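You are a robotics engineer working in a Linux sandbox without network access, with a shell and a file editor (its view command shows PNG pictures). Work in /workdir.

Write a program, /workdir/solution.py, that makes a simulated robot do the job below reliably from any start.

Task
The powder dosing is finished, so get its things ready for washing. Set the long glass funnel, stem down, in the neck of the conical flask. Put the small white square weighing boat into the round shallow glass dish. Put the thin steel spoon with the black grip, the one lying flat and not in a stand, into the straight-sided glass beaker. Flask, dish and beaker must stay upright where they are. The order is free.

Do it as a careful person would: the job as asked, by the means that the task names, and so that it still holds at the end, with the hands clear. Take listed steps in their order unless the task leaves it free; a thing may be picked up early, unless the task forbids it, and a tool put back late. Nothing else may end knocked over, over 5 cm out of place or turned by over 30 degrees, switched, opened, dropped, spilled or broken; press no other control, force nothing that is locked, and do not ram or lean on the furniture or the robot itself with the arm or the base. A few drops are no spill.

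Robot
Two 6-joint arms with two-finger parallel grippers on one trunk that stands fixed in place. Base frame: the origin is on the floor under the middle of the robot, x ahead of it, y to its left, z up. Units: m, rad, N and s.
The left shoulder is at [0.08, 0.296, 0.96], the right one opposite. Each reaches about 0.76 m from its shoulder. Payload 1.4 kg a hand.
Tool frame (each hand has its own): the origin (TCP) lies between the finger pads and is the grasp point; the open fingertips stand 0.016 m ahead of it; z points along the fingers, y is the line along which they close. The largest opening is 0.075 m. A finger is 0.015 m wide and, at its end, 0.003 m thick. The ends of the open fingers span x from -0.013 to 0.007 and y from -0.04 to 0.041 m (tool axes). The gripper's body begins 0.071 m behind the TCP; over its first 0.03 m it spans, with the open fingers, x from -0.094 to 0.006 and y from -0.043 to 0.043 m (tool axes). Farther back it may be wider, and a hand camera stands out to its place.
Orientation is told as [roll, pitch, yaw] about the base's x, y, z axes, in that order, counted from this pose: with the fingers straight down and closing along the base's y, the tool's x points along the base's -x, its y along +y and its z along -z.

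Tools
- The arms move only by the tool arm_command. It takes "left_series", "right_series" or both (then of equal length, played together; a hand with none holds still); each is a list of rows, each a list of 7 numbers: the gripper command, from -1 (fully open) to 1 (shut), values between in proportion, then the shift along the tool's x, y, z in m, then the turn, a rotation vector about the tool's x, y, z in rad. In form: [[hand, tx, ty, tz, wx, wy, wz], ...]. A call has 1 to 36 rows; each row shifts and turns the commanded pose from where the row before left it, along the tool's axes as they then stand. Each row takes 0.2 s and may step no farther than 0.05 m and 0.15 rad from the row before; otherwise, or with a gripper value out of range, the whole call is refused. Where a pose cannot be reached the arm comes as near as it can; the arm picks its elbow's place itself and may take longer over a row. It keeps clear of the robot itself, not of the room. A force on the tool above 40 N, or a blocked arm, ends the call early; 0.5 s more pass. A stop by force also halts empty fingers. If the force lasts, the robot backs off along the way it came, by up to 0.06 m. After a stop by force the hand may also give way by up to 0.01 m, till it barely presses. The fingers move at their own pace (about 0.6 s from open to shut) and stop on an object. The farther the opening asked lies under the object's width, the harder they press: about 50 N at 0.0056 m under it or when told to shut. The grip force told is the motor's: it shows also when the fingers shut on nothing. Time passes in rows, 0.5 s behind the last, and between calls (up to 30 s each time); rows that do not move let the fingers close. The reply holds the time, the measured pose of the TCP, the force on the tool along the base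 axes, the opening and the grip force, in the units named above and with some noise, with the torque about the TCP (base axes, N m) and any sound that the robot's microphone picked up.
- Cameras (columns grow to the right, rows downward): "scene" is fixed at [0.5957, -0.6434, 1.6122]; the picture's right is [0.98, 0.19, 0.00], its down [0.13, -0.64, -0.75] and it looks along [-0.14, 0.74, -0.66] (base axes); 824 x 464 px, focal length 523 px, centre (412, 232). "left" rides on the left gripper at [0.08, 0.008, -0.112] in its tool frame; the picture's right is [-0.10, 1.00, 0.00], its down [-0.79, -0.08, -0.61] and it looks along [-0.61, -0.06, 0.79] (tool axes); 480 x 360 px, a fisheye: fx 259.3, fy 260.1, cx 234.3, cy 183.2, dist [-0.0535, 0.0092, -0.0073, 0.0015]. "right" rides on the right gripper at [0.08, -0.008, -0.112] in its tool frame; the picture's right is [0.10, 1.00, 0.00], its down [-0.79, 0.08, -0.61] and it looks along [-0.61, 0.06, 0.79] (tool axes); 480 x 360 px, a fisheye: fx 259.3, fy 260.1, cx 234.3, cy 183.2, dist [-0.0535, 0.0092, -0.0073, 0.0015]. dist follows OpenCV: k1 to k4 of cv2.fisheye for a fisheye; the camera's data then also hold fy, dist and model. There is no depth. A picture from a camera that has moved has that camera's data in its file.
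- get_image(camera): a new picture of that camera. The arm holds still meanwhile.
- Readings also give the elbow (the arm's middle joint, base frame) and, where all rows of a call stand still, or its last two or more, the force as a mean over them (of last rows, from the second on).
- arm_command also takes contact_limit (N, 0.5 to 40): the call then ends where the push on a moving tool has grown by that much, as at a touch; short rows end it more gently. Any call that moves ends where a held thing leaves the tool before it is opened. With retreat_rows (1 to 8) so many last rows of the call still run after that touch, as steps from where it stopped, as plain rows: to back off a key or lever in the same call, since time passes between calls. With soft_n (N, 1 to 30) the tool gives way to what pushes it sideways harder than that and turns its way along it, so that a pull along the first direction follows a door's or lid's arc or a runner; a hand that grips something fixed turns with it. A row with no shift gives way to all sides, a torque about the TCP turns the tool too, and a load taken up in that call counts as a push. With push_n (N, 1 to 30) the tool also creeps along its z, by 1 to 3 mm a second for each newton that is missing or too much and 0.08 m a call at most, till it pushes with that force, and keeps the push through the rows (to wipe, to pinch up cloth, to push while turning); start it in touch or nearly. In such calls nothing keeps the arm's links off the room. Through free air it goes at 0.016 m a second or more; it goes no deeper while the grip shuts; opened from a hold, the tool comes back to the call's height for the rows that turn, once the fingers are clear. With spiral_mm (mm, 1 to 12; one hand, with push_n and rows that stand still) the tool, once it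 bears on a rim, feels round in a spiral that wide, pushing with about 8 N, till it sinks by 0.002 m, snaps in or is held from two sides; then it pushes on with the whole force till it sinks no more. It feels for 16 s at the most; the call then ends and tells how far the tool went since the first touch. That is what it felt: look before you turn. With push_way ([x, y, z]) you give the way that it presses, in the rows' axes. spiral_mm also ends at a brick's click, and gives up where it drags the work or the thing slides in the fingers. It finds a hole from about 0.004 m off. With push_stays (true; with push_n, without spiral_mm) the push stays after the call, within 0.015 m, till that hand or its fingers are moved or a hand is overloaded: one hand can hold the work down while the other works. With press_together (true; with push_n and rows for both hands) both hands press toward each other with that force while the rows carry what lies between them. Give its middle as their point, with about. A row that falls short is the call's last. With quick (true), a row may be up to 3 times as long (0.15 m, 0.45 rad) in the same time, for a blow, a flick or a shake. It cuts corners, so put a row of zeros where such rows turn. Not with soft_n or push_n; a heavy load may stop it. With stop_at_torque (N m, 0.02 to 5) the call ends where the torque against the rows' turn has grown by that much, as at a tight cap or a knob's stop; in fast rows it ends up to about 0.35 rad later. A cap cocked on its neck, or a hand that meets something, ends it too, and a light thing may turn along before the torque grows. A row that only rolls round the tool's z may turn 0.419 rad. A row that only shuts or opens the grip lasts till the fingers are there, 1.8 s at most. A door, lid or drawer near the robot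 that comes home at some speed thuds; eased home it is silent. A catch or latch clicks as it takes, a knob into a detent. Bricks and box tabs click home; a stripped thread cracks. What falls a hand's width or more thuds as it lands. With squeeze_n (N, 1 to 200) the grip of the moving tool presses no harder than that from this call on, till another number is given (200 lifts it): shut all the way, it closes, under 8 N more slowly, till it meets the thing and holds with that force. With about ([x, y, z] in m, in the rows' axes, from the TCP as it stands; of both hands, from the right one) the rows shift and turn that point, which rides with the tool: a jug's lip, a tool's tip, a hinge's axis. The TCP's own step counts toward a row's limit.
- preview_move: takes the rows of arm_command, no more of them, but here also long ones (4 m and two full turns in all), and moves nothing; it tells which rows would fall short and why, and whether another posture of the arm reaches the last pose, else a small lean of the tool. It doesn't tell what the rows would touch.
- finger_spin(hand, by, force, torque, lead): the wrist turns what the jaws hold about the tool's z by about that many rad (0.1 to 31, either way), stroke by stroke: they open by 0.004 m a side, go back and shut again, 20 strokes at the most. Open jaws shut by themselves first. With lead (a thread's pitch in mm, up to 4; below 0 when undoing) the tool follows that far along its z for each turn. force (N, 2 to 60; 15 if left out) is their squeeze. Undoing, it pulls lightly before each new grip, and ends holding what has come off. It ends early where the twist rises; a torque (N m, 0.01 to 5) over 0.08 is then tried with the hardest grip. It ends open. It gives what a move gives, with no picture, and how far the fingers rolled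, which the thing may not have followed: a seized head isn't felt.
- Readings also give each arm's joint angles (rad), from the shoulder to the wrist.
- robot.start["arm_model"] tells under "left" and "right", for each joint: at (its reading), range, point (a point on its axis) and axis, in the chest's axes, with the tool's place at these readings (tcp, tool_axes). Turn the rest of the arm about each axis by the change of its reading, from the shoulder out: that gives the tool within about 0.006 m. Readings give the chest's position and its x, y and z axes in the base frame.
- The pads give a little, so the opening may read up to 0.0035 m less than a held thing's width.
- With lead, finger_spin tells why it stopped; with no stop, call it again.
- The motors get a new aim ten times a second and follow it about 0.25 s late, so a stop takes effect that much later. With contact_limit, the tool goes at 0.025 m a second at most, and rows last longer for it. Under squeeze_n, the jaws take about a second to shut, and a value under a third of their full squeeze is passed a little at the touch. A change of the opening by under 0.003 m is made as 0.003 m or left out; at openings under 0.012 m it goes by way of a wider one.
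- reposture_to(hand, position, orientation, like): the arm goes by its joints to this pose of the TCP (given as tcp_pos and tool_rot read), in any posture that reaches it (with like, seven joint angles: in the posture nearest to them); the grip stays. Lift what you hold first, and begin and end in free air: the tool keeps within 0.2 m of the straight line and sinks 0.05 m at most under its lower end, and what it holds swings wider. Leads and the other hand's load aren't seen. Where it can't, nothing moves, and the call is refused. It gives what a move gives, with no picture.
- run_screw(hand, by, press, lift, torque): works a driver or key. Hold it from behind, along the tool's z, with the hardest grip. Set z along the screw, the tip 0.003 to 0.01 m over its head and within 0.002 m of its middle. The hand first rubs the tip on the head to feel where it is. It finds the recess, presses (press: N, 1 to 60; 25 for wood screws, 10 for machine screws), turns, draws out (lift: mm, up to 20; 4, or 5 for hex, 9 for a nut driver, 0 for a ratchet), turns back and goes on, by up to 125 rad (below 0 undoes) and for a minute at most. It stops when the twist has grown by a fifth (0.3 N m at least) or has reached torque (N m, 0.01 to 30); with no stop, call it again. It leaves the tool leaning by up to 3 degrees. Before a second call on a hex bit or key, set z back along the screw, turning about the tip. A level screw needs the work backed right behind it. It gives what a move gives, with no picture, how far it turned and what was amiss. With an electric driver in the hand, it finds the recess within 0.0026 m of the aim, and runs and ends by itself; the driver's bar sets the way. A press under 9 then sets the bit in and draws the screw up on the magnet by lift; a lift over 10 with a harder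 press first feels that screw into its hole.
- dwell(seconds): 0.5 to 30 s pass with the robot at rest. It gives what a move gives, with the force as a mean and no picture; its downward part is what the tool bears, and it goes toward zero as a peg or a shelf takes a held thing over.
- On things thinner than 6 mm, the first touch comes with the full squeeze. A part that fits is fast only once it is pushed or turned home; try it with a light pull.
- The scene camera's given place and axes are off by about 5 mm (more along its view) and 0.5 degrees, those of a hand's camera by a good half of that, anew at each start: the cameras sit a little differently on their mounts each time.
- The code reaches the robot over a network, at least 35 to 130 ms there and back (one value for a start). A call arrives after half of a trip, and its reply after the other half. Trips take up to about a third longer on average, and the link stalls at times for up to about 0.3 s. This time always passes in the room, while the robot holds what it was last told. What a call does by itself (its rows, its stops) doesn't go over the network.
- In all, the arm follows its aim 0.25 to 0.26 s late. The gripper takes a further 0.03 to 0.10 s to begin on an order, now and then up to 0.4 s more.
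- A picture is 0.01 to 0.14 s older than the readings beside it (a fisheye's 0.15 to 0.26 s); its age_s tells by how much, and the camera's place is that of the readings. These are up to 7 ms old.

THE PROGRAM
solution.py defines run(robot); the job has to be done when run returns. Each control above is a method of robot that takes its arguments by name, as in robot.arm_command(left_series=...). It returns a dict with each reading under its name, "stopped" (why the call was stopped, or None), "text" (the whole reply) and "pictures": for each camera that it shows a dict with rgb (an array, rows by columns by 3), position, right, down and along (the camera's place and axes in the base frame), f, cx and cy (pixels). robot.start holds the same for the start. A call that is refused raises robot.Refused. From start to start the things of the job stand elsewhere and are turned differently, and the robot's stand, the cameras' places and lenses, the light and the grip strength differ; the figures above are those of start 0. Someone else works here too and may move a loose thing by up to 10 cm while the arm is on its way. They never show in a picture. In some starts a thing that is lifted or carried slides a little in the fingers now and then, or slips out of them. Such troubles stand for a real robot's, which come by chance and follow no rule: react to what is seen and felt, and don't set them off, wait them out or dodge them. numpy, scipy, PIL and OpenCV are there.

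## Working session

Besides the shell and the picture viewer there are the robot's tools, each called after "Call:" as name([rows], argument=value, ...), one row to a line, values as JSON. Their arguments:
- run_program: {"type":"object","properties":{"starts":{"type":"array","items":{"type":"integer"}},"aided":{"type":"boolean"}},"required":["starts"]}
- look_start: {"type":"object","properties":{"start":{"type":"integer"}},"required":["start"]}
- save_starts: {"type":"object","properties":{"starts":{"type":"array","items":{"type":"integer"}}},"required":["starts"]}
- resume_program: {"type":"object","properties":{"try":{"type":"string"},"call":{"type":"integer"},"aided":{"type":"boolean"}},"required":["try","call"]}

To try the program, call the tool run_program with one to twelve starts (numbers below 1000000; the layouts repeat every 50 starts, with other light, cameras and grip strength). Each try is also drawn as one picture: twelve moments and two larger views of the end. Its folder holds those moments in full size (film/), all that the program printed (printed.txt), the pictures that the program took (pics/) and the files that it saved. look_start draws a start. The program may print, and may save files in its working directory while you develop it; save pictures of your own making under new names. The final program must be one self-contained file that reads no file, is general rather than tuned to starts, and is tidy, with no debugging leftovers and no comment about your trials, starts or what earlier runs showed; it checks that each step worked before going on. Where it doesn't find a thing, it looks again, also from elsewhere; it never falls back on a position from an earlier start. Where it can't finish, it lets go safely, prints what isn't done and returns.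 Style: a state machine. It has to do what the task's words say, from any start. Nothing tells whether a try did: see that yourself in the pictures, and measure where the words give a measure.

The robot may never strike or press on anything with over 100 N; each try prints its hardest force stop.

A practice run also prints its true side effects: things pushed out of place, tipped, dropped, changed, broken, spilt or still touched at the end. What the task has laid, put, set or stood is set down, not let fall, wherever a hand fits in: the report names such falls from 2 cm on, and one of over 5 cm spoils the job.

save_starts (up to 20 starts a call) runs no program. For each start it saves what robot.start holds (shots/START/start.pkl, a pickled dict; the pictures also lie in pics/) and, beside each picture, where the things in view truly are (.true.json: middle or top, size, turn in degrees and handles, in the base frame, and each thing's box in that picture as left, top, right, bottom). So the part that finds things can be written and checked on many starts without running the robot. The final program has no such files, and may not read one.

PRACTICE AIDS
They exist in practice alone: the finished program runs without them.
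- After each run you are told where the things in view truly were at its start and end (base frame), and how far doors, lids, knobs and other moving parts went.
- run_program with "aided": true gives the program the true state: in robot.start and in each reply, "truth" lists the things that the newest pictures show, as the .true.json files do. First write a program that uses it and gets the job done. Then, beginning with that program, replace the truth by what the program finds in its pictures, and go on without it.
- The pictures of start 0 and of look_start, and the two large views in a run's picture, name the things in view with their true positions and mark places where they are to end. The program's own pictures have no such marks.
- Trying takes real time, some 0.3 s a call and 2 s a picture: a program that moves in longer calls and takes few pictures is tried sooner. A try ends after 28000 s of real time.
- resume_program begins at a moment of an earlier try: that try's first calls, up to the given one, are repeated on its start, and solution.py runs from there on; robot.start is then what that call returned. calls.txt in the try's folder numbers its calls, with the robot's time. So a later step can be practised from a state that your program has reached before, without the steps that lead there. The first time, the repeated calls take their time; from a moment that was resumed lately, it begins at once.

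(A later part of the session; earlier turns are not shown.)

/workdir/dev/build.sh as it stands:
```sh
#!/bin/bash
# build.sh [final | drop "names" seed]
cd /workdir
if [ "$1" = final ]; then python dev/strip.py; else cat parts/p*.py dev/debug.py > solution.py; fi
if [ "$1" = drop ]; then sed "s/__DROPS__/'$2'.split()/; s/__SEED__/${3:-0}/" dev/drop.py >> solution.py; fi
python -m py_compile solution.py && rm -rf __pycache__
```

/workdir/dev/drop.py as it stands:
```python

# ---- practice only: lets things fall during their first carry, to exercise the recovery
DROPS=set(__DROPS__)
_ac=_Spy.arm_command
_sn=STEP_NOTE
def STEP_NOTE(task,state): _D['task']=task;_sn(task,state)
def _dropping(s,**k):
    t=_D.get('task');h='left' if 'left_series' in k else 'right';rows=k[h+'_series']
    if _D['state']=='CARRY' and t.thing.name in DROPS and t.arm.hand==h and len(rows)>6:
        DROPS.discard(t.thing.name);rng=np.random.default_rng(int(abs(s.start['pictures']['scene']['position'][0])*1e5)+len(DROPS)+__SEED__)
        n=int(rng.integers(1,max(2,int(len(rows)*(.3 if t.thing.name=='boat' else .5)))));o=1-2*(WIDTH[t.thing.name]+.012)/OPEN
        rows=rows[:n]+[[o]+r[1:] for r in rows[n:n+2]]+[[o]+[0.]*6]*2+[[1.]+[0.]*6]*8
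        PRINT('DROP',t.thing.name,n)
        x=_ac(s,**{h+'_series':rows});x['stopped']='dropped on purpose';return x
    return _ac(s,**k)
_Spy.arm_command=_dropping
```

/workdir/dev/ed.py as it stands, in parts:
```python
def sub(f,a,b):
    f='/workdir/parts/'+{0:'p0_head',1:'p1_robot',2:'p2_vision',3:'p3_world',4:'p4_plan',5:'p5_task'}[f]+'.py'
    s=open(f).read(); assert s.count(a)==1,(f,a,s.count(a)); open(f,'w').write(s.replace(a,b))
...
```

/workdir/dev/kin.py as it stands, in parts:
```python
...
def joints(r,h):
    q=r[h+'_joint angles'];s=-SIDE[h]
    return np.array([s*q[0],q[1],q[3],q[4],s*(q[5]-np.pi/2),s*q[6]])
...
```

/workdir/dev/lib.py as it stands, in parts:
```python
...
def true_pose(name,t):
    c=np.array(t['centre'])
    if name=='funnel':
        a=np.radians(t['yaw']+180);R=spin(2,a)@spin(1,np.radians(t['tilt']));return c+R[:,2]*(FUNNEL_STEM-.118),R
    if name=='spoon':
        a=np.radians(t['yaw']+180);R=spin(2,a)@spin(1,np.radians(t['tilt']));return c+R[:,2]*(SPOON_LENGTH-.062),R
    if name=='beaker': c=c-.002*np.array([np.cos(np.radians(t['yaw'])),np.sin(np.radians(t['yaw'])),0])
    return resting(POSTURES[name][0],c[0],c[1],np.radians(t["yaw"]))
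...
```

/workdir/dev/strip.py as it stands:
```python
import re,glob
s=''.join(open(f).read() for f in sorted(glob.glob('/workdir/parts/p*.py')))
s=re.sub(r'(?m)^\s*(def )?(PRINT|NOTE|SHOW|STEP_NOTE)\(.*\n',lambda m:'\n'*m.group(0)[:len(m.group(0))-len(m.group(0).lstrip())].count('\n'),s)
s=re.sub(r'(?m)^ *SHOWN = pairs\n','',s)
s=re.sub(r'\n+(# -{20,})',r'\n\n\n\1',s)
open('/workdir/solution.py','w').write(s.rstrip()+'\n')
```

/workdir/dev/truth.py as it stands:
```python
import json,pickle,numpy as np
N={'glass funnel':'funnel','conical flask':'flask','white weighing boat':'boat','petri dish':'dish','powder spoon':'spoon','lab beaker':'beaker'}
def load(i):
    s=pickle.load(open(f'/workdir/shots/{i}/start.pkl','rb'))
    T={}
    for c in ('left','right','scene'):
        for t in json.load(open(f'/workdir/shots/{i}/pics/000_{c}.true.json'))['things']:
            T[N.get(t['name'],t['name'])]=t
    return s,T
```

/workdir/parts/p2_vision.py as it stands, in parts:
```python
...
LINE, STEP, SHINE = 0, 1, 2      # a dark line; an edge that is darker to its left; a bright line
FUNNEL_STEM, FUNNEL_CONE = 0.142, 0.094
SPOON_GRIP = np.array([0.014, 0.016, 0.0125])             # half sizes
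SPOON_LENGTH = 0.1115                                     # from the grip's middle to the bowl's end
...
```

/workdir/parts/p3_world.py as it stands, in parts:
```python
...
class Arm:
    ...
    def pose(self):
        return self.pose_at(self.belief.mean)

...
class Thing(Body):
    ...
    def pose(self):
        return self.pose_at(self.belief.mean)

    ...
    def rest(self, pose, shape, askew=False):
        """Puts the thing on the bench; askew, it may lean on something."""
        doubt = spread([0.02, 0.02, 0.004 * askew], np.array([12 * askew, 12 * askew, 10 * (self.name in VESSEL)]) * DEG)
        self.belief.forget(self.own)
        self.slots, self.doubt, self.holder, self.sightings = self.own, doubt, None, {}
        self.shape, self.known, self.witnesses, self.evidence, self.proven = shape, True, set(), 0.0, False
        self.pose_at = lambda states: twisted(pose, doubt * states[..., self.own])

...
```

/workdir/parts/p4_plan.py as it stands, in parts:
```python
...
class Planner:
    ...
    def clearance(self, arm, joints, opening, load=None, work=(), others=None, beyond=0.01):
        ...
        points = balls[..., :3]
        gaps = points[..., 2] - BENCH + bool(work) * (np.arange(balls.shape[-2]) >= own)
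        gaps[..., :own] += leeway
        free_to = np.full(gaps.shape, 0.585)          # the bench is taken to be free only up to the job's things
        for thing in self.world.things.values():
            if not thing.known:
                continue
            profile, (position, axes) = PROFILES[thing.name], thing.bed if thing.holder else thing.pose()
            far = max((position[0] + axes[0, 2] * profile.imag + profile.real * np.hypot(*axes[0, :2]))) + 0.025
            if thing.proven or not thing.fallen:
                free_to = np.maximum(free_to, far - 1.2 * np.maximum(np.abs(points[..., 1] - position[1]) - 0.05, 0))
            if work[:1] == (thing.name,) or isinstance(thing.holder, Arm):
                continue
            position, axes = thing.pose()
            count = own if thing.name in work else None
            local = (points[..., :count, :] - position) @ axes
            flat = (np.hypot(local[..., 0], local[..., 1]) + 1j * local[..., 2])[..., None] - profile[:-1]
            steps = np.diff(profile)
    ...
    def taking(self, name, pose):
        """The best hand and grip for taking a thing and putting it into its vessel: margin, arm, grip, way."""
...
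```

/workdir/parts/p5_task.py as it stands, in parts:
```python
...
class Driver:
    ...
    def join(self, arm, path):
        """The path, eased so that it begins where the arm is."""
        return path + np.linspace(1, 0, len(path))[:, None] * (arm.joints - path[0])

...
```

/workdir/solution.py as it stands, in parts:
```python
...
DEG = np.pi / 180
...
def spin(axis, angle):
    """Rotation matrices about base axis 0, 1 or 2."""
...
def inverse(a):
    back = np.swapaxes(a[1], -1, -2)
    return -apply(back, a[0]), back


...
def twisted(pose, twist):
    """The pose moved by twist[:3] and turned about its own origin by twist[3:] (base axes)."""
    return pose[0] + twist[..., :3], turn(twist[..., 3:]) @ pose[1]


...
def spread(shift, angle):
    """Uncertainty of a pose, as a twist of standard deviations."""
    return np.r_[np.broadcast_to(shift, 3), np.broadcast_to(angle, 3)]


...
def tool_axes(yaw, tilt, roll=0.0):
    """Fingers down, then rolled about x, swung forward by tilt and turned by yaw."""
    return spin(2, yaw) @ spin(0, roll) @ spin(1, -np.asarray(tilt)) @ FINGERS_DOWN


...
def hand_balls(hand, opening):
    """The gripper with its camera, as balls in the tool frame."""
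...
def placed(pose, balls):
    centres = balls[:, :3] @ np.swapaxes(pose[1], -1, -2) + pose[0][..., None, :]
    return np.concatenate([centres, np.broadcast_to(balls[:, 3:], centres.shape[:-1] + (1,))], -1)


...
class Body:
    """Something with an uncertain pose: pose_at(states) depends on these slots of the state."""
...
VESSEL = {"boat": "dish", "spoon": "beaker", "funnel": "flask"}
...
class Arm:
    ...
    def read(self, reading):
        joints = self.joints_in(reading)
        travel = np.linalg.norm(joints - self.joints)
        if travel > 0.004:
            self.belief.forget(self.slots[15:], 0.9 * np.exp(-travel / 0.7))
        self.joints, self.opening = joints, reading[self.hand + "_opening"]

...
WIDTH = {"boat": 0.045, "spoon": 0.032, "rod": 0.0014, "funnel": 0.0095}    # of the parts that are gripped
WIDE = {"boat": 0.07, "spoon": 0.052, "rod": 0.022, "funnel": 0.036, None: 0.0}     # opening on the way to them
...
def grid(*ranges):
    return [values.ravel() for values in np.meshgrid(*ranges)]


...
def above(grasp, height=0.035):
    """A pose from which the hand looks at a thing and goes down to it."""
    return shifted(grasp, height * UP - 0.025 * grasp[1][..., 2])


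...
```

View /workdir/runs/026_start62/film.png

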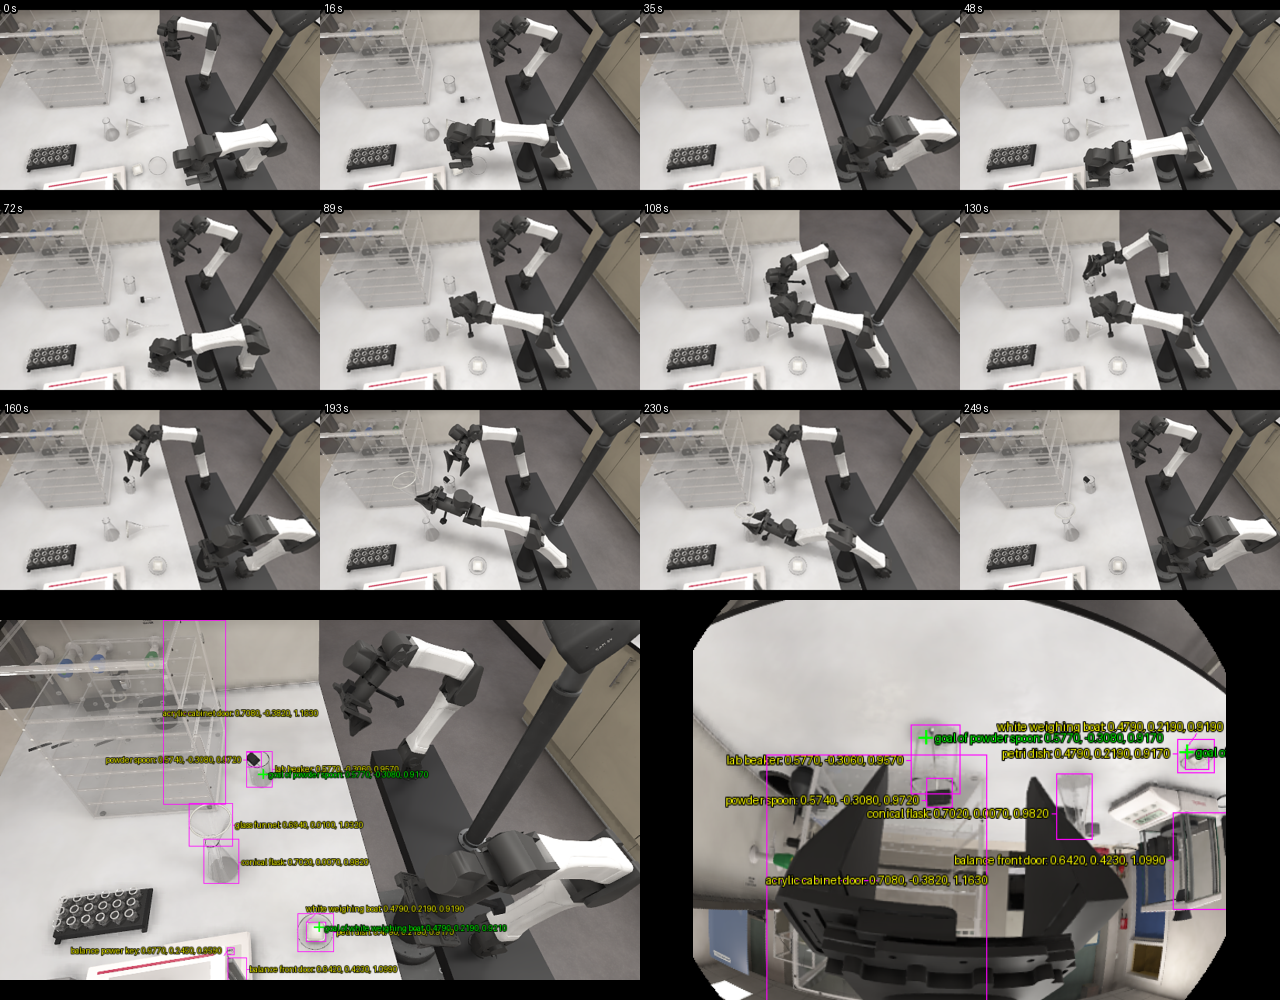

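```bash
cd /workdir/dev; cat q.py; cat > t51.py <<'E'
import sys,pickle,glob,numpy as np
sys.path.insert(0,'/workdir')
d=glob.glob(f'/workdir/runs/{sys.argv[1]}')[0]
start,rep=pickle.load(open(d+'/log.pkl','rb'))
import solution as S
for i,(k,a,x) in enumerate(rep[:int(sys.argv[2])]):
    if k=='get_image':
        T={t['name']:t for t in x.get('truth',[])}
        print(i,'img',a['camera'],[(n[:14],np.round(T[n]['centre'],3).tolist()) for n in T if 'boat' in n or 'front door' in n])
    else:
        h='left' if 'left_series' in a else 'right'
        R=S.spin(2,x[h+'_tool_rot'][2])@S.spin(1,x[h+'_tool_rot'][1])@S.spin(0,x[h+'_tool_rot'][0])@S.FINGERS_DOWN
        b=S.placed((np.array(x[h+'_tcp_pos']),R),S.hand_balls(h,x[h+'_opening']))
        k=(b[:,0]+b[:,3]).argmax()
        print(i,h,x[h+'_tcp_pos'],np.degrees(x[h+'_tool_rot']).round(0),'far',b[k].round(3),(b[k,0]+b[k,3]).round(3),x[h+'_force'])
E
python t51.py 026_start62 46
```

```text
from lib import *
import sys
start,rep=runlog(sys.argv[1])
for i in range(int(sys.argv[2]),int(sys.argv[3])):
    k,a,x=rep[i]
    if k=='arm_command':
        h='left' if 'left_series' in a else 'right'
        print(i,h[0],len(a[h+'_series']),np.array(x[h+'_joint angles']),x[h+'_tcp_pos'],x[h+'_force'],x['stopped'])
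    elif len(sys.argv)>4: print(i,a['camera'],{n[:3]:(t['centre'],t['yaw'],t['tilt']) for n,t in tdict(x.get('truth',[])).items() if n in sys.argv[4].split()})
0 left [0.3, 0.2991, 1.125] [  0. -36.  -0.] far [0.331 0.352 1.224 0.011] 0.342 [-0.8, 0.5, -1.7]
1 right [0.2995, -0.2995, 1.1253] [  0. -36.  -0.] far [ 0.33  -0.246  1.224  0.011] 0.341 [0.3, 0.0, -1.4]
2 img scene [('white weighing', [0.578, 0.221, 0.915]), ('balance front ', [0.642, 0.42, 1.099])]
3 img left [('white weighing', [0.578, 0.221, 0.915]), ('balance front ', [0.642, 0.42, 1.099])]
4 img right [('white weighing', [0.578, 0.221, 0.915]), ('balance front ', [0.642, 0.42, 1.099])]
5 img scene [('white weighing', [0.578, 0.221, 0.915]), ('balance front ', [0.642, 0.42, 1.099])]
6 left [0.5599, 0.2176, 1.0304] [  3. -34.   6.] far [0.6   0.165 1.126 0.011] 0.611 [-4.5, 2.2, -2.6]
7 img scene [('white weighing', [0.578, 0.221, 0.915]), ('balance front ', [0.642, 0.42, 1.099])]
8 img left [('white weighing', [0.578, 0.221, 0.915]), ('balance front ', [0.642, 0.42, 1.099])]
9 left [0.5632, 0.2166, 1.0303] [  3. -35.   6.] far [0.603 0.167 1.127 0.011] 0.614 [0.9, 0.0, 0.6]
10 left [0.5576, 0.2201, 0.9765] [  4. -34.   5.] far [0.599 0.169 1.071 0.011] 0.61 [5.6, -0.8, 1.1]
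11 img scene [('white weighing', [0.578, 0.221, 0.915]), ('balance front ', [0.642, 0.42, 1.099])]
12 img left [('white weighing', [0.578, 0.221, 0.915]), ('balance front ', [0.642, 0.42, 1.099])]
13 left [0.5673, 0.223, 0.9567] [  3. -35.   6.] far [0.606 0.172 1.053 0.011] 0.617 [-1.3, 0.0, 2.6]
14 img left [('white weighing', [0.594, 0.275, 0.915]), ('balance front ', [0.642, 0.42, 1.099])]
15 img left [('white weighing', [0.594, 0.275, 0.915]), ('balance front ', [0.642, 0.42, 1.099])]
16 img scene [('white weighing', [0.594, 0.275, 0.915]), ('balance front ', [0.642, 0.42, 1.099])]
17 img left [('white weighing', [0.594, 0.275, 0.915]), ('balance front ', [0.642, 0.42, 1.099])]
18 left [0.5672, 0.2232, 0.9563] [  3. -35.   6.] far [0.606 0.172 1.052 0.011] 0.617 [-1.0, -0.6, 1.4]
19 left [0.5514, 0.2203, 1.0065] [  3. -34.   6.] far [0.592 0.17  1.102 0.011] 0.603 [0.3, 0.6, -2.6]
20 left [0.2952, 0.3063, 1.1154] [  3. -33.  -3.] far [0.332 0.352 1.215 0.011] 0.343 [1.5, -1.6, 1.3]
21 left [0.2946, 0.3065, 1.1152] [  3. -33.  -4.] far [0.332 0.354 1.215 0.011] 0.343 [0.4, -1.1, -0.9]
22 img scene [('white weighing', [0.594, 0.275, 0.915]), ('balance front ', [0.642, 0.42, 1.099])]
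23 img left [('white weighing', [0.594, 0.275, 0.915]), ('balance front ', [0.642, 0.42, 1.099])]
24 img right [('white weighing', [0.594, 0.275, 0.915]), ('balance front ', [0.642, 0.42, 1.099])]
25 img scene [('white weighing', [0.594, 0.275, 0.915]), ('balance front ', [0.642, 0.42, 1.099])]
26 left [0.5786, 0.2751, 1.0353] [  2. -34.   1.] far [0.615 0.22  1.132 0.011] 0.626 [-5.3, 0.9, -2.8]
27 img scene [('white weighing', [0.594, 0.275, 0.915]), ('balance front ', [0.642, 0.42, 1.099])]
28 img left [('white weighing', [0.594, 0.275, 0.915]), ('balance front ', [0.642, 0.42, 1.099])]
29 left [0.5809, 0.2751, 1.0364] [  2. -35.   1.] far [0.616 0.222 1.133 0.011] 0.627 [-1.1, 1.4, 0.7]
30 left [0.5753, 0.2741, 0.9763] [  3. -34.  -0.] far [0.611 0.22  1.071 0.011] 0.622 [5.4, -0.5, 2.4]
31 img scene [('white weighing', [0.594, 0.275, 0.915]), ('balance front ', [0.642, 0.42, 1.099])]
32 img left [('white weighing', [0.594, 0.275, 0.915]), ('balance front ', [0.642, 0.42, 1.099])]
33 left [0.5828, 0.2751, 0.9551] [  3. -34.   0.] far [0.618 0.221 1.051 0.011] 0.629 [-0.4, -0.2, 1.6]
34 img left [('white weighing', [0.594, 0.275, 0.915]), ('balance front ', [0.642, 0.42, 1.099])]
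35 left [0.5892, 0.2763, 0.9307] [  3. -34.   0.] far [0.626 0.223 1.026 0.011] 0.637 [-0.7, -0.6, 1.3]
36 img left [('white weighing', [0.594, 0.275, 0.915]), ('balance front ', [0.642, 0.421, 1.099])]
37 left [0.5903, 0.2772, 0.9241] [  3. -33.   1.] far [0.627 0.224 1.019 0.011] 0.638 [-1.5, -1.1, 0.2]
38 left [0.5908, 0.2771, 0.9241] [  3. -34.   1.] far [0.628 0.224 1.02  0.011] 0.639 [-1.2, -0.6, 0.2]
39 left [0.5913, 0.2775, 0.9236] [  3. -34.   0.] far [0.628 0.224 1.019 0.011] 0.639 [-0.5, -0.6, -1.0]
40 left [0.5921, 0.2797, 0.9232] [  3. -34.   0.] far [0.628 0.238 1.019 0.011] 0.639 [1.0, 0.1, -0.1]
41 left [0.5768, 0.2784, 0.9619] [  3. -34.   0.] far [0.613 0.236 1.058 0.011] 0.624 [0.0, 0.8, -2.4]
42 left [0.4805, 0.2208, 0.9705] [  3. -34. -14.] far [0.521 0.248 1.07  0.011] 0.532 [4.0, -0.6, 2.1]
43 img scene [('white weighing', [0.482, 0.22, 0.963]), ('balance front ', [0.642, 0.423, 1.099])]
44 img left [('white weighing', [0.482, 0.22, 0.963]), ('balance front ', [0.642, 0.423, 1.099])]
45 left [0.4776, 0.2195, 0.9398] [  2. -34. -14.] far [0.519 0.246 1.039 0.011] 0.53 [-0.8, 1.0, 1.5]
```

```bash
cd /workdir/dev; cat > t52.py <<'E'
import sys,pickle,glob,numpy as np,os
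sys.path.insert(0,'/workdir')
import solution as S
out=[]
for d in sorted(glob.glob('/workdir/runs/0[12]*')):
    if not os.path.exists(d+'/log.pkl'): continue
    try: start,rep=pickle.load(open(d+'/log.pkl','rb'))
    except Exception: continue
    for i,(k,a,x) in enumerate(rep):
        if k=='arm_command' and a.get('squeeze_n')==3:
            h='left' if 'left_series' in a else 'right'
            R=S.spin(2,x[h+'_tool_rot'][2])@S.spin(1,x[h+'_tool_rot'][1])@S.spin(0,x[h+'_tool_rot'][0])@S.FINGERS_DOWN
            tilt=np.degrees(np.arccos(-R[2,2]))
            lost=None;bt=None
            for k2,a2,x2 in rep[i+1:i+12]:
                if k2=='arm_command':
                    if h+'_series' in a2 and a2[h+'_series'] and a2[h+'_series'][0][0]<1: break
                    if x2['stopped'] and 'left the tool' in x2['stopped']: lost=True;break
                else:
                    for t in x2.get('truth',[]):
                        if 'boat' in t['name'] and bt is None: bt=t['tilt']
            out.append((tilt,x[h+'_opening'],bool(lost),-1 if bt is None else bt,x[h+'_tcp_pos'][0]))
o=np.array(out)
for a,b in ((15,28),(28,33),(33,38),(38,43),(43,48),(48,60)):
    m=(o[:,0]>=a)&(o[:,0]<b)
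    if m.any(): print(a,b,m.sum(),'held',((o[m,1]>.04)&(o[m,1]<.048)).sum(),'lost',o[m,2].sum(),'boat tilt',np.sort(o[m,3]).astype(int)[-8:],'x',o[m,4].min(),o[m,4].max())
for tilt in (28,32,36,40,44,48,52):
    ax=S.tool_axes(0.,tilt*S.DEG);p=0.002*S.UP-ax@S.FINGERTIP
    b=S.placed((p,ax),S.hand_balls('left',.07));print(tilt,(b[:,0]+b[:,3]).max().round(4),(b[:,2]-b[:,3])[np.linalg.norm(b[:,:3]-p,axis=1)>.055].min().round(4))
E
python t52.py
```

```text
15 28 7 held 5 lost 2.0 boat tilt [-1 -1 -1 -1  0  0  1] x 0.41 0.4968
28 33 32 held 25 lost 3.0 boat tilt [1 1 1 1 1 1 1 7] x 0.3802 0.5719
33 38 46 held 35 lost 5.0 boat tilt [  7   7   7   8   9   9   9 178] x 0.3885 0.5921
38 43 31 held 25 lost 3.0 boat tilt [ 1  1  2  5  6  7  9 13] x 0.454 0.5992
43 48 5 held 4 lost 0.0 boat tilt [-1  0  1  1  8] x 0.4306 0.5779
48 60 6 held 6 lost 1.0 boat tilt [-1  0  0  0  1  7] x 0.4326 0.58
28 0.052 0.0441
32 0.0441 0.0426
36 0.036 0.0409
40 0.0278 0.039
44 0.0194 0.0287
48 0.0111 0.0178
52 0.0028 0.0067
```

```bash
cd /workdir/dev; grep -n -B8 -A8 HELD ../runs/026_start70/log.txt | sed -E 's/ +/ /g' | cut -c1-170; cat ed.py; cat smoke.py | head -60
```

```text
146-== LOWER call 99
147- l 6 d21.9 t 178.1 o 0.0092 31.0 z 1.1811 short 2 20 miss [ 0.7 1.4 2.1 0. -0.1 0.3]
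148-v47 right fla .33(.8),.35F dis .42 fun .32(.7) spo .63(.3) boa .35 | fun tip[ -8. 6. 132.] err[ 6. -4. 2.] tilt 1/5
149- l 9 d59.7 t 181.2 o 0.0092 30.7 z 1.1453 short 11 36 miss [-1. 0.4 10.4 -0.2 -1. -0. ]
150-v48 right fla .32(.8),.35F dis .39 fun .30,.25 spo .62(.3) boa .36 | fun tip[ 2. -1. 98.] err[1. 1. 3.] tilt 2/2
151- l 10 d58.2 t 184.5 o 0.0092 30.5 z 1.0866 short 1 58 miss [-0.3 0.5 -0.5 -0.3 0.1 -0. ]
152-v49 right fla .39(.7) dis .42 fun .31 spo .63(.3) boa .35 | fun tip[-10. -1. 40.] err[2. 3. 6.] tilt 2/4
153- l 5 d14.3 t 186.6 o 0.0092 30.1 z 1.0824 short 11 5 miss [-1.7 0.5 10.3 -0.5 -1.6 0.1]
154: l 5 d12.9 t 188.2 o 0.0092 30.9 z 1.0817 short 10 1 HELD
155- l 4 d21.6 t 189.6 o 0.0092 30.6 z 1.0828 miss [-1.1 0.2 11.7 -0.3 -1.7 0. ]
156- settled [ 2.4 -0.5 11.6]
157-== RELEASE call 108
158- l 2 d0.0 t 190.6 o 0.0132 0.1 z 1.0827
159- l 2 d0.0 t 191.5 o 0.0174 0.7 z 1.0824
160- l 2 d0.0 t 192.5 o 0.0213 0.7 z 1.0826
161- l 2 d0.0 t 194.0 o 0.0242 44.6 z 1.0812
162- l 2 d0.0 t 195.2 o 0.0323 25.0 z 1.0807
def sub(f,a,b):
    f='/workdir/parts/'+{0:'p0_head',1:'p1_robot',2:'p2_vision',3:'p3_world',4:'p4_plan',5:'p5_task'}[f]+'.py'
    s=open(f).read(); assert s.count(a)==1,(f,a,s.count(a)); open(f,'w').write(s.replace(a,b))
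def between(f,a,b,new):
    f='/workdir/parts/'+{0:'p0_head',1:'p1_robot',2:'p2_vision',3:'p3_world',4:'p4_plan',5:'p5_task'}[f]+'.py'
    s=open(f).read(); assert s.count(a)==1,(f,a,s.count(a)); i=s.index(a);j=s.index(b,i+1); open(f,'w').write(s[:i]+new+s[j:])
"""kinematic dry run of solution.py with perfect perception: smoke.py START..."""
import sys,os,numpy as np,time
from truth import load
import lib
os.makedirs('/tmp/smoke',exist_ok=True)
for i in map(int,sys.argv[1:]):
    G={};exec(compile(open('/workdir/solution.py').read(),'sol','exec'),G);g=type('g',(),G);start,T=load(i);os.chdir('/tmp/smoke')
    class R:
        class Refused(Exception): pass
        def __init__(s):
            s.start=start;s.q={h:G['Arm'].joints_in(type('a',(),{'hand':h}),start) for h in('left','right')};s.o={h:.075 for h in s.q};s.t=0;s.low=9
        def reply(s):
            r={'stopped':None,'t':round(s.t,1),'text':''}
            for h,q in s.q.items():
                k=-G['SIDE'][h];r.update({h+'_joint angles':[k*q[0],q[1],0,q[2],q[3],k*q[4]+np.pi/2,k*q[5]],h+'_opening':s.o[h],h+'_finger_force':0,h+'_tcp_pos':G['links'](h,q)[3][0].round(4)})
            return r
        def arm_command(s,**k):
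            h='left' if 'left_series' in k else 'right';p=G['links'](h,s.q[h])[3];rows=k[h+'_series'];assert 1<=len(rows)<=36
            for r in rows:
                assert np.linalg.norm(r[1:4])<=.05 and np.linalg.norm(r[4:])<=.15 and abs(r[0])<=1
                p=G['compose'](p,(np.array(r[1:4]),G['turn'](r[4:])));s.t+=.2;s.low=min(s.low,G['joints_for'](h,p)[0][2])
            s.q[h]=G['joints_for'](h,p)[0];s.o[h]=G['WIDTH'][K[0].part] if r[0]==1 else (1-r[0])*.0375
            return s.reply()
        def get_image(s,camera): return {**s.reply(),'pictures':start['pictures']}
    K=[];ti=G['Task'].__init__;G['Task'].__init__=lambda s,r:(ti(s,r),K.append(s))[0]
    real=G['World'].study;first=[1]
    def study(W,pics):
        if first: first.clear();real(W,pics);W.belief.mean[:]=0;[t.rest(lib.true_pose(n,T[n]),n) for n,t in W.things.items()]
        for t in W.things.values():
            if not t.known: t.rest(t.bed,t.name)
            t.sightings={c:.3 for c in pics};t.witnesses|=set(pics);t.sought=False
        return [type('v',(),{'gray':0,'usable':0})]*len(pics)
    G['World'].study=study;G['World'].calibrate_mount=lambda *a:0;r=R();t0=time.time();G['run'](r);print(i,'t',round(r.t),'elbow',round(r.low,2),'real',round(time.time()-t0));os.chdir('/workdir/dev')
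```

```bash
cd /workdir/dev; cp -r ../parts ../parts_v4; cat > e_.py <<'E'
from ed import *
sub(4,'''            far = max((position[0] + axes[0, 2] * profile.imag + profile.real * np.hypot(*axes[0, :2]))) + 0.025
''','''            far = max(position[0] + axes[0, 2] * profile.imag + profile.real * np.hypot(*axes[0, :2]))
            far += 0.008 if thing.name == "boat" else 0.025           # the hand would overhang the low boat
''')
E
python e_.py; cd ..; dev/build.sh final; awk 'length>120{print FILENAME":"FNR": "length": "$0}' parts/p*.py
```

```text
parts/p3_world.py:79: 122:         too_straight = np.maximum(0.45 - joints[..., 2:3], 0)         # an arm that is too short stops with its elbow bent
parts/p3_world.py:117: 121:         doubt = spread([0.02, 0.02, 0.004 * askew], np.array([12 * askew, 12 * askew, 10 * (self.name in VESSEL)]) * DEG)
parts/p3_world.py:161: 121:         fingers = Body("gripper", arm.mount_slots, lambda states: twisted((np.zeros(3), np.eye(3)), 0 * states[..., :6]))
parts/p4_plan.py:190: 123:         margin = np.minimum(margin[best], self.margin(arm, poses, WIDTH[name], (name, inverse(grip)), work, others).min(1))
parts/p4_plan.py:196: 123:         stages = [(above(grasps), WIDE[part])] + [(grasps, opening) for opening in np.linspace(WIDE[part], WIDTH[part], 3)]
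parts/p4_plan.py:267: 124:         swing, tilt, distance = grid(np.arange(-45, 46, 15), np.arange(35, 66, 10), (0.2, 0.25, 0.3, 0.36, 0.43, 0.5, 0.58))
parts/p5_task.py:112: 122: INSIDE = {"boat": (0.0155, 0.013), "spoon": (0.04, 0.035), "funnel": (0.05, 0.018)}      # radius and height of lower ends
parts/p5_task.py:149: 121:         self.posted, self.posts = False, []                           # whether the helper watches, and from where it did
parts/p5_task.py:278: 121:                 PRINT("relay", other[0], other[2] and other[2][0], other[2] and compose(thing.pose(), other[2])[1][:, 2])
```

```bash
cd /workdir/dev; cat > e_.py <<'E'
from ed import *
sub(3,'''np.maximum(0.45 - joints[..., 2:3], 0)         # an arm that is too short stops with its elbow bent''',
 '''np.maximum(0.45 - joints[..., 2:3], 0)         # out of reach, the elbow still stays bent''')
sub(3,'''        doubt = spread([0.02, 0.02, 0.004 * askew], np.array([12 * askew, 12 * askew, 10 * (self.name in VESSEL)]) * DEG)
''','''        angles = np.array([12 * askew, 12 * askew, 10 * (self.name in VESSEL)]) * DEG
        doubt = spread([0.02, 0.02, 0.004 * askew], angles)
''')
sub(3,'''        fingers = Body("gripper", arm.mount_slots, lambda states: twisted((np.zeros(3), np.eye(3)), 0 * states[..., :6]))
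''','''        origin = np.zeros(3), np.eye(3)
        fingers = Body("gripper", arm.mount_slots, lambda states: twisted(origin, 0 * states[..., :6]))
''')
sub(4,'''        margin = np.minimum(margin[best], self.margin(arm, poses, WIDTH[name], (name, inverse(grip)), work, others).min(1))
''','''        load = name, inverse(grip)
        margin = np.minimum(margin[best], self.margin(arm, poses, WIDTH[name], load, work, others).min(1))
''')
sub(4,'''        stages = [(above(grasps), WIDE[part])] + [(grasps, opening) for opening in np.linspace(WIDE[part], WIDTH[part], 3)]
''','''        stages = [(above(grasps), WIDE[part])]
        stages += [(grasps, opening) for opening in np.linspace(WIDE[part], WIDTH[part], 3)]
''')
sub(4,'''        swing, tilt, distance = grid(np.arange(-45, 46, 15), np.arange(35, 66, 10), (0.2, 0.25, 0.3, 0.36, 0.43, 0.5, 0.58))
''','''        swing, tilt, distance = grid(np.arange(-45, 46, 15), np.arange(35, 66, 10),
                                     (0.2, 0.25, 0.3, 0.36, 0.43, 0.5, 0.58))
''')
sub(5,'''INSIDE = {"boat": (0.0155, 0.013), "spoon": (0.04, 0.035), "funnel": (0.05, 0.018)}      # radius and height of lower ends
''','''# How far from its vessel's middle, and how high, the lower end of each thing may be when it is in.
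INSIDE = {"boat": (0.0155, 0.013), "spoon": (0.04, 0.035), "funnel": (0.05, 0.018)}
''')
sub(5,'''# whether the helper watches, and from where it did''','''# whether the helper watches; from where it did''')
E
python e_.py; cd ..; dev/build.sh final; awk 'length>120{print FILENAME":"FNR": "length": "$0}' solution.py
cat > dev/unused.py <<'E'
import ast,re,collections
s=open('/workdir/solution.py').read();t=ast.parse(s)
words=collections.Counter(re.findall(r'[A-Za-z_]\w*',s))
for n in ast.walk(t):
    if isinstance(n,(ast.FunctionDef,ast.ClassDef)) and words[n.name]<2 and not n.name.startswith(('do_','__')): print('def',n.name)
    if isinstance(n,ast.Attribute) and isinstance(n.ctx,ast.Store):
        if not any(isinstance(m,ast.Attribute) and m.attr==n.attr and isinstance(m.ctx,ast.Load) for m in ast.walk(t)): print('attr',n.attr)
    if isinstance(n,ast.FunctionDef):
        st={m.id for m in ast.walk(n) if isinstance(m,ast.Name) and isinstance(m.ctx,ast.Store)}|{a.arg for a in n.args.args}
        ld={m.id for m in ast.walk(n) if isinstance(m,ast.Name) and isinstance(m.ctx,ast.Load)}
        if st-ld-{'_','self'}: print('local',n.name,st-ld-{'_','self'})
for n in t.body:
    if isinstance(n,ast.Assign):
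        for m in ast.walk(n.targets[0]):
            if isinstance(m,ast.Name) and words[m.id]<2: print('const',m.id)
    if isinstance(n,ast.Import):
        for a in n.names:
            if words[a.asname or a.name]<2: print('import',a.name)
E
python dev/unused.py; grep -nE 'PRINT|NOTE|SHOW|truth|open\(' solution.py; wc -l solution.py; dev/build.sh; cd dev; python smoke.py 12 17 22 2>&1 | tail -20
```

```text
const FUNNEL_CONE
1681 solution.py
The boat is in the dish.
The spoon is in the beaker.
The funnel is in the flask.
12 t 117 elbow 0.78 real 6
Could not line the thing up with the vessel's mouth: the funnel does not come to rest over the flask
Could not line the thing up with the vessel's mouth: the funnel does not come to rest over the flask
Could not line the thing up with the vessel's mouth: the funnel does not come to rest over the flask
Could not line the thing up with the vessel's mouth: the funnel does not come to rest over the flask
The boat is in the dish.
The spoon is in the beaker.
The funnel is in the flask.
17 t 226 elbow 0.72 real 10
The boat is in the dish.
The spoon is in the beaker.
The funnel is in the flask.
22 t 117 elbow 0.78 real 7
```

```bash
cd /workdir/dev; cat > e_.py <<'E'
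from ed import *
sub(2,'FUNNEL_STEM, FUNNEL_CONE = 0.142, 0.094\n','FUNNEL_STEM = 0.142\n')
E
python e_.py; ./build.sh; cat > t53.py <<'E'
import sys,numpy as np,glob,lib
from truth import load
def mod(d):
    G={};exec(''.join(open(f).read() for f in sorted(glob.glob(f'/workdir/{d}/p*.py'))),G);return G
A,B=mod('parts_v4'),mod('parts')
for i in range(40):
    start,T=load(i);row=[]
    for G in (A,B):
        W=G['World'](type('r',(),{'start':start}));P=G['Planner'](W)
        for n,t in W.things.items(): t.rest(lib.true_pose(n,T[n]),n)
        m,arm,grip,way=P.taking('boat',W.things['boat'].pose())
        ax=G['compose'](W.things['boat'].pose(),grip)[1]
        row.append(f"{m*1000:.0f} {arm.hand[0]} tilt {np.degrees(np.arccos(-ax[2,2])):.0f}")
    if row[0]!=row[1]: print(i,np.round(T['boat']['centre'][:2],2),np.round(T['dish']['centre'][:2],2),row)
E
python t53.py
```

```text
8 [0.56 0.27] [0.45 0.26] ['18 l tilt 48', '7 l tilt 52']
12 [0.58 0.22] [0.48 0.22] ['20 l tilt 36', '17 l tilt 44']
16 [0.55 0.35] [0.46 0.17] ['20 l tilt 40', '18 l tilt 48']
17 [0.6  0.26] [0.47 0.12] ['20 l tilt 44', '14 l tilt 48']
19 [0.58 0.29] [0.44 0.14] ['20 l tilt 40', '18 l tilt 44']
22 [0.57 0.31] [0.41 0.11] ['20 l tilt 40', '18 l tilt 48']
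25 [0.57 0.34] [0.49 0.23] ['20 l tilt 36', '20 l tilt 44']
32 [0.56 0.34] [0.59 0.22] ['19 l tilt 44', '18 l tilt 48']
33 [0.57 0.31] [0.42 0.1 ] ['11 l tilt 48', '7 l tilt 52']
```

```bash
cd /workdir/dev; sed -i 's/far += 0.008 if thing.name == "boat"/far += 0.014 if thing.name == "boat"/' ../parts/p4_plan.py; python t53.py; cat > t54.py <<'E'
import sys,numpy as np,glob,lib
from truth import load
def mod(d):
    G={};exec(''.join(open(f).read() for f in sorted(glob.glob(f'/workdir/{d}/p*.py'))),G);return G
A,B=mod('parts_v4'),mod('parts')
start,T=load(12)
for yaw in (0,10,20,30,45,60,75):
  row=[]
  for G in (A,B):
    W=G['World'](type('r',(),{'start':start}));P=G['Planner'](W)
    for n,t in W.things.items(): t.rest(lib.true_pose(n,T[n]),n)
    W.things['boat'].rest((np.array([.594,.275,.91]),G['spin'](2,np.radians(yaw))),'boat')
    m,arm,grip,way=P.taking('boat',W.things['boat'].pose())
    p=G['compose'](W.things['boat'].pose(),grip);b=G['placed'](p,G['hand_balls']('left',.07))
    row.append(f"{m*1000:.0f} {arm.hand[0]} tilt {np.degrees(np.arccos(-p[1][2,2])):.0f} far {(b[:,0]+b[:,3]).max():.3f}")
  print(yaw,row)
E
python t54.py
```

```text
8 [0.56 0.27] [0.45 0.26] ['18 l tilt 48', '12 l tilt 48']
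12 [0.58 0.22] [0.48 0.22] ['20 l tilt 36', '19 l tilt 40']
16 [0.55 0.35] [0.46 0.17] ['20 l tilt 40', '18 l tilt 44']
17 [0.6  0.26] [0.47 0.12] ['20 l tilt 44', '18 l tilt 48']
19 [0.58 0.29] [0.44 0.14] ['20 l tilt 40', '20 l tilt 44']
22 [0.57 0.31] [0.41 0.11] ['20 l tilt 40', '20 l tilt 44']
25 [0.57 0.34] [0.49 0.23] ['20 l tilt 36', '20 l tilt 40']
32 [0.56 0.34] [0.59 0.22] ['19 l tilt 44', '18 l tilt 48']
33 [0.57 0.31] [0.42 0.1 ] ['11 l tilt 48', '7 l tilt 52']
0 ['20 l tilt 32 far 0.638', '20 l tilt 40 far 0.622']
10 ['20 l tilt 36 far 0.638', '18 l tilt 40 far 0.630']
20 ['20 l tilt 40 far 0.638', '16 l tilt 44 far 0.630']
30 ['19 l tilt 44 far 0.638', '10 l tilt 44 far 0.638']
45 ['7 l tilt 44 far 0.647', '1 l tilt 48 far 0.641']
60 ['20 l tilt 44 far 0.638', '17 l tilt 48 far 0.631']
75 ['20 l tilt 40 far 0.634', '20 l tilt 44 far 0.626']
```

```bash
cd /workdir; dev/build.sh
```

```text
(no output)
```

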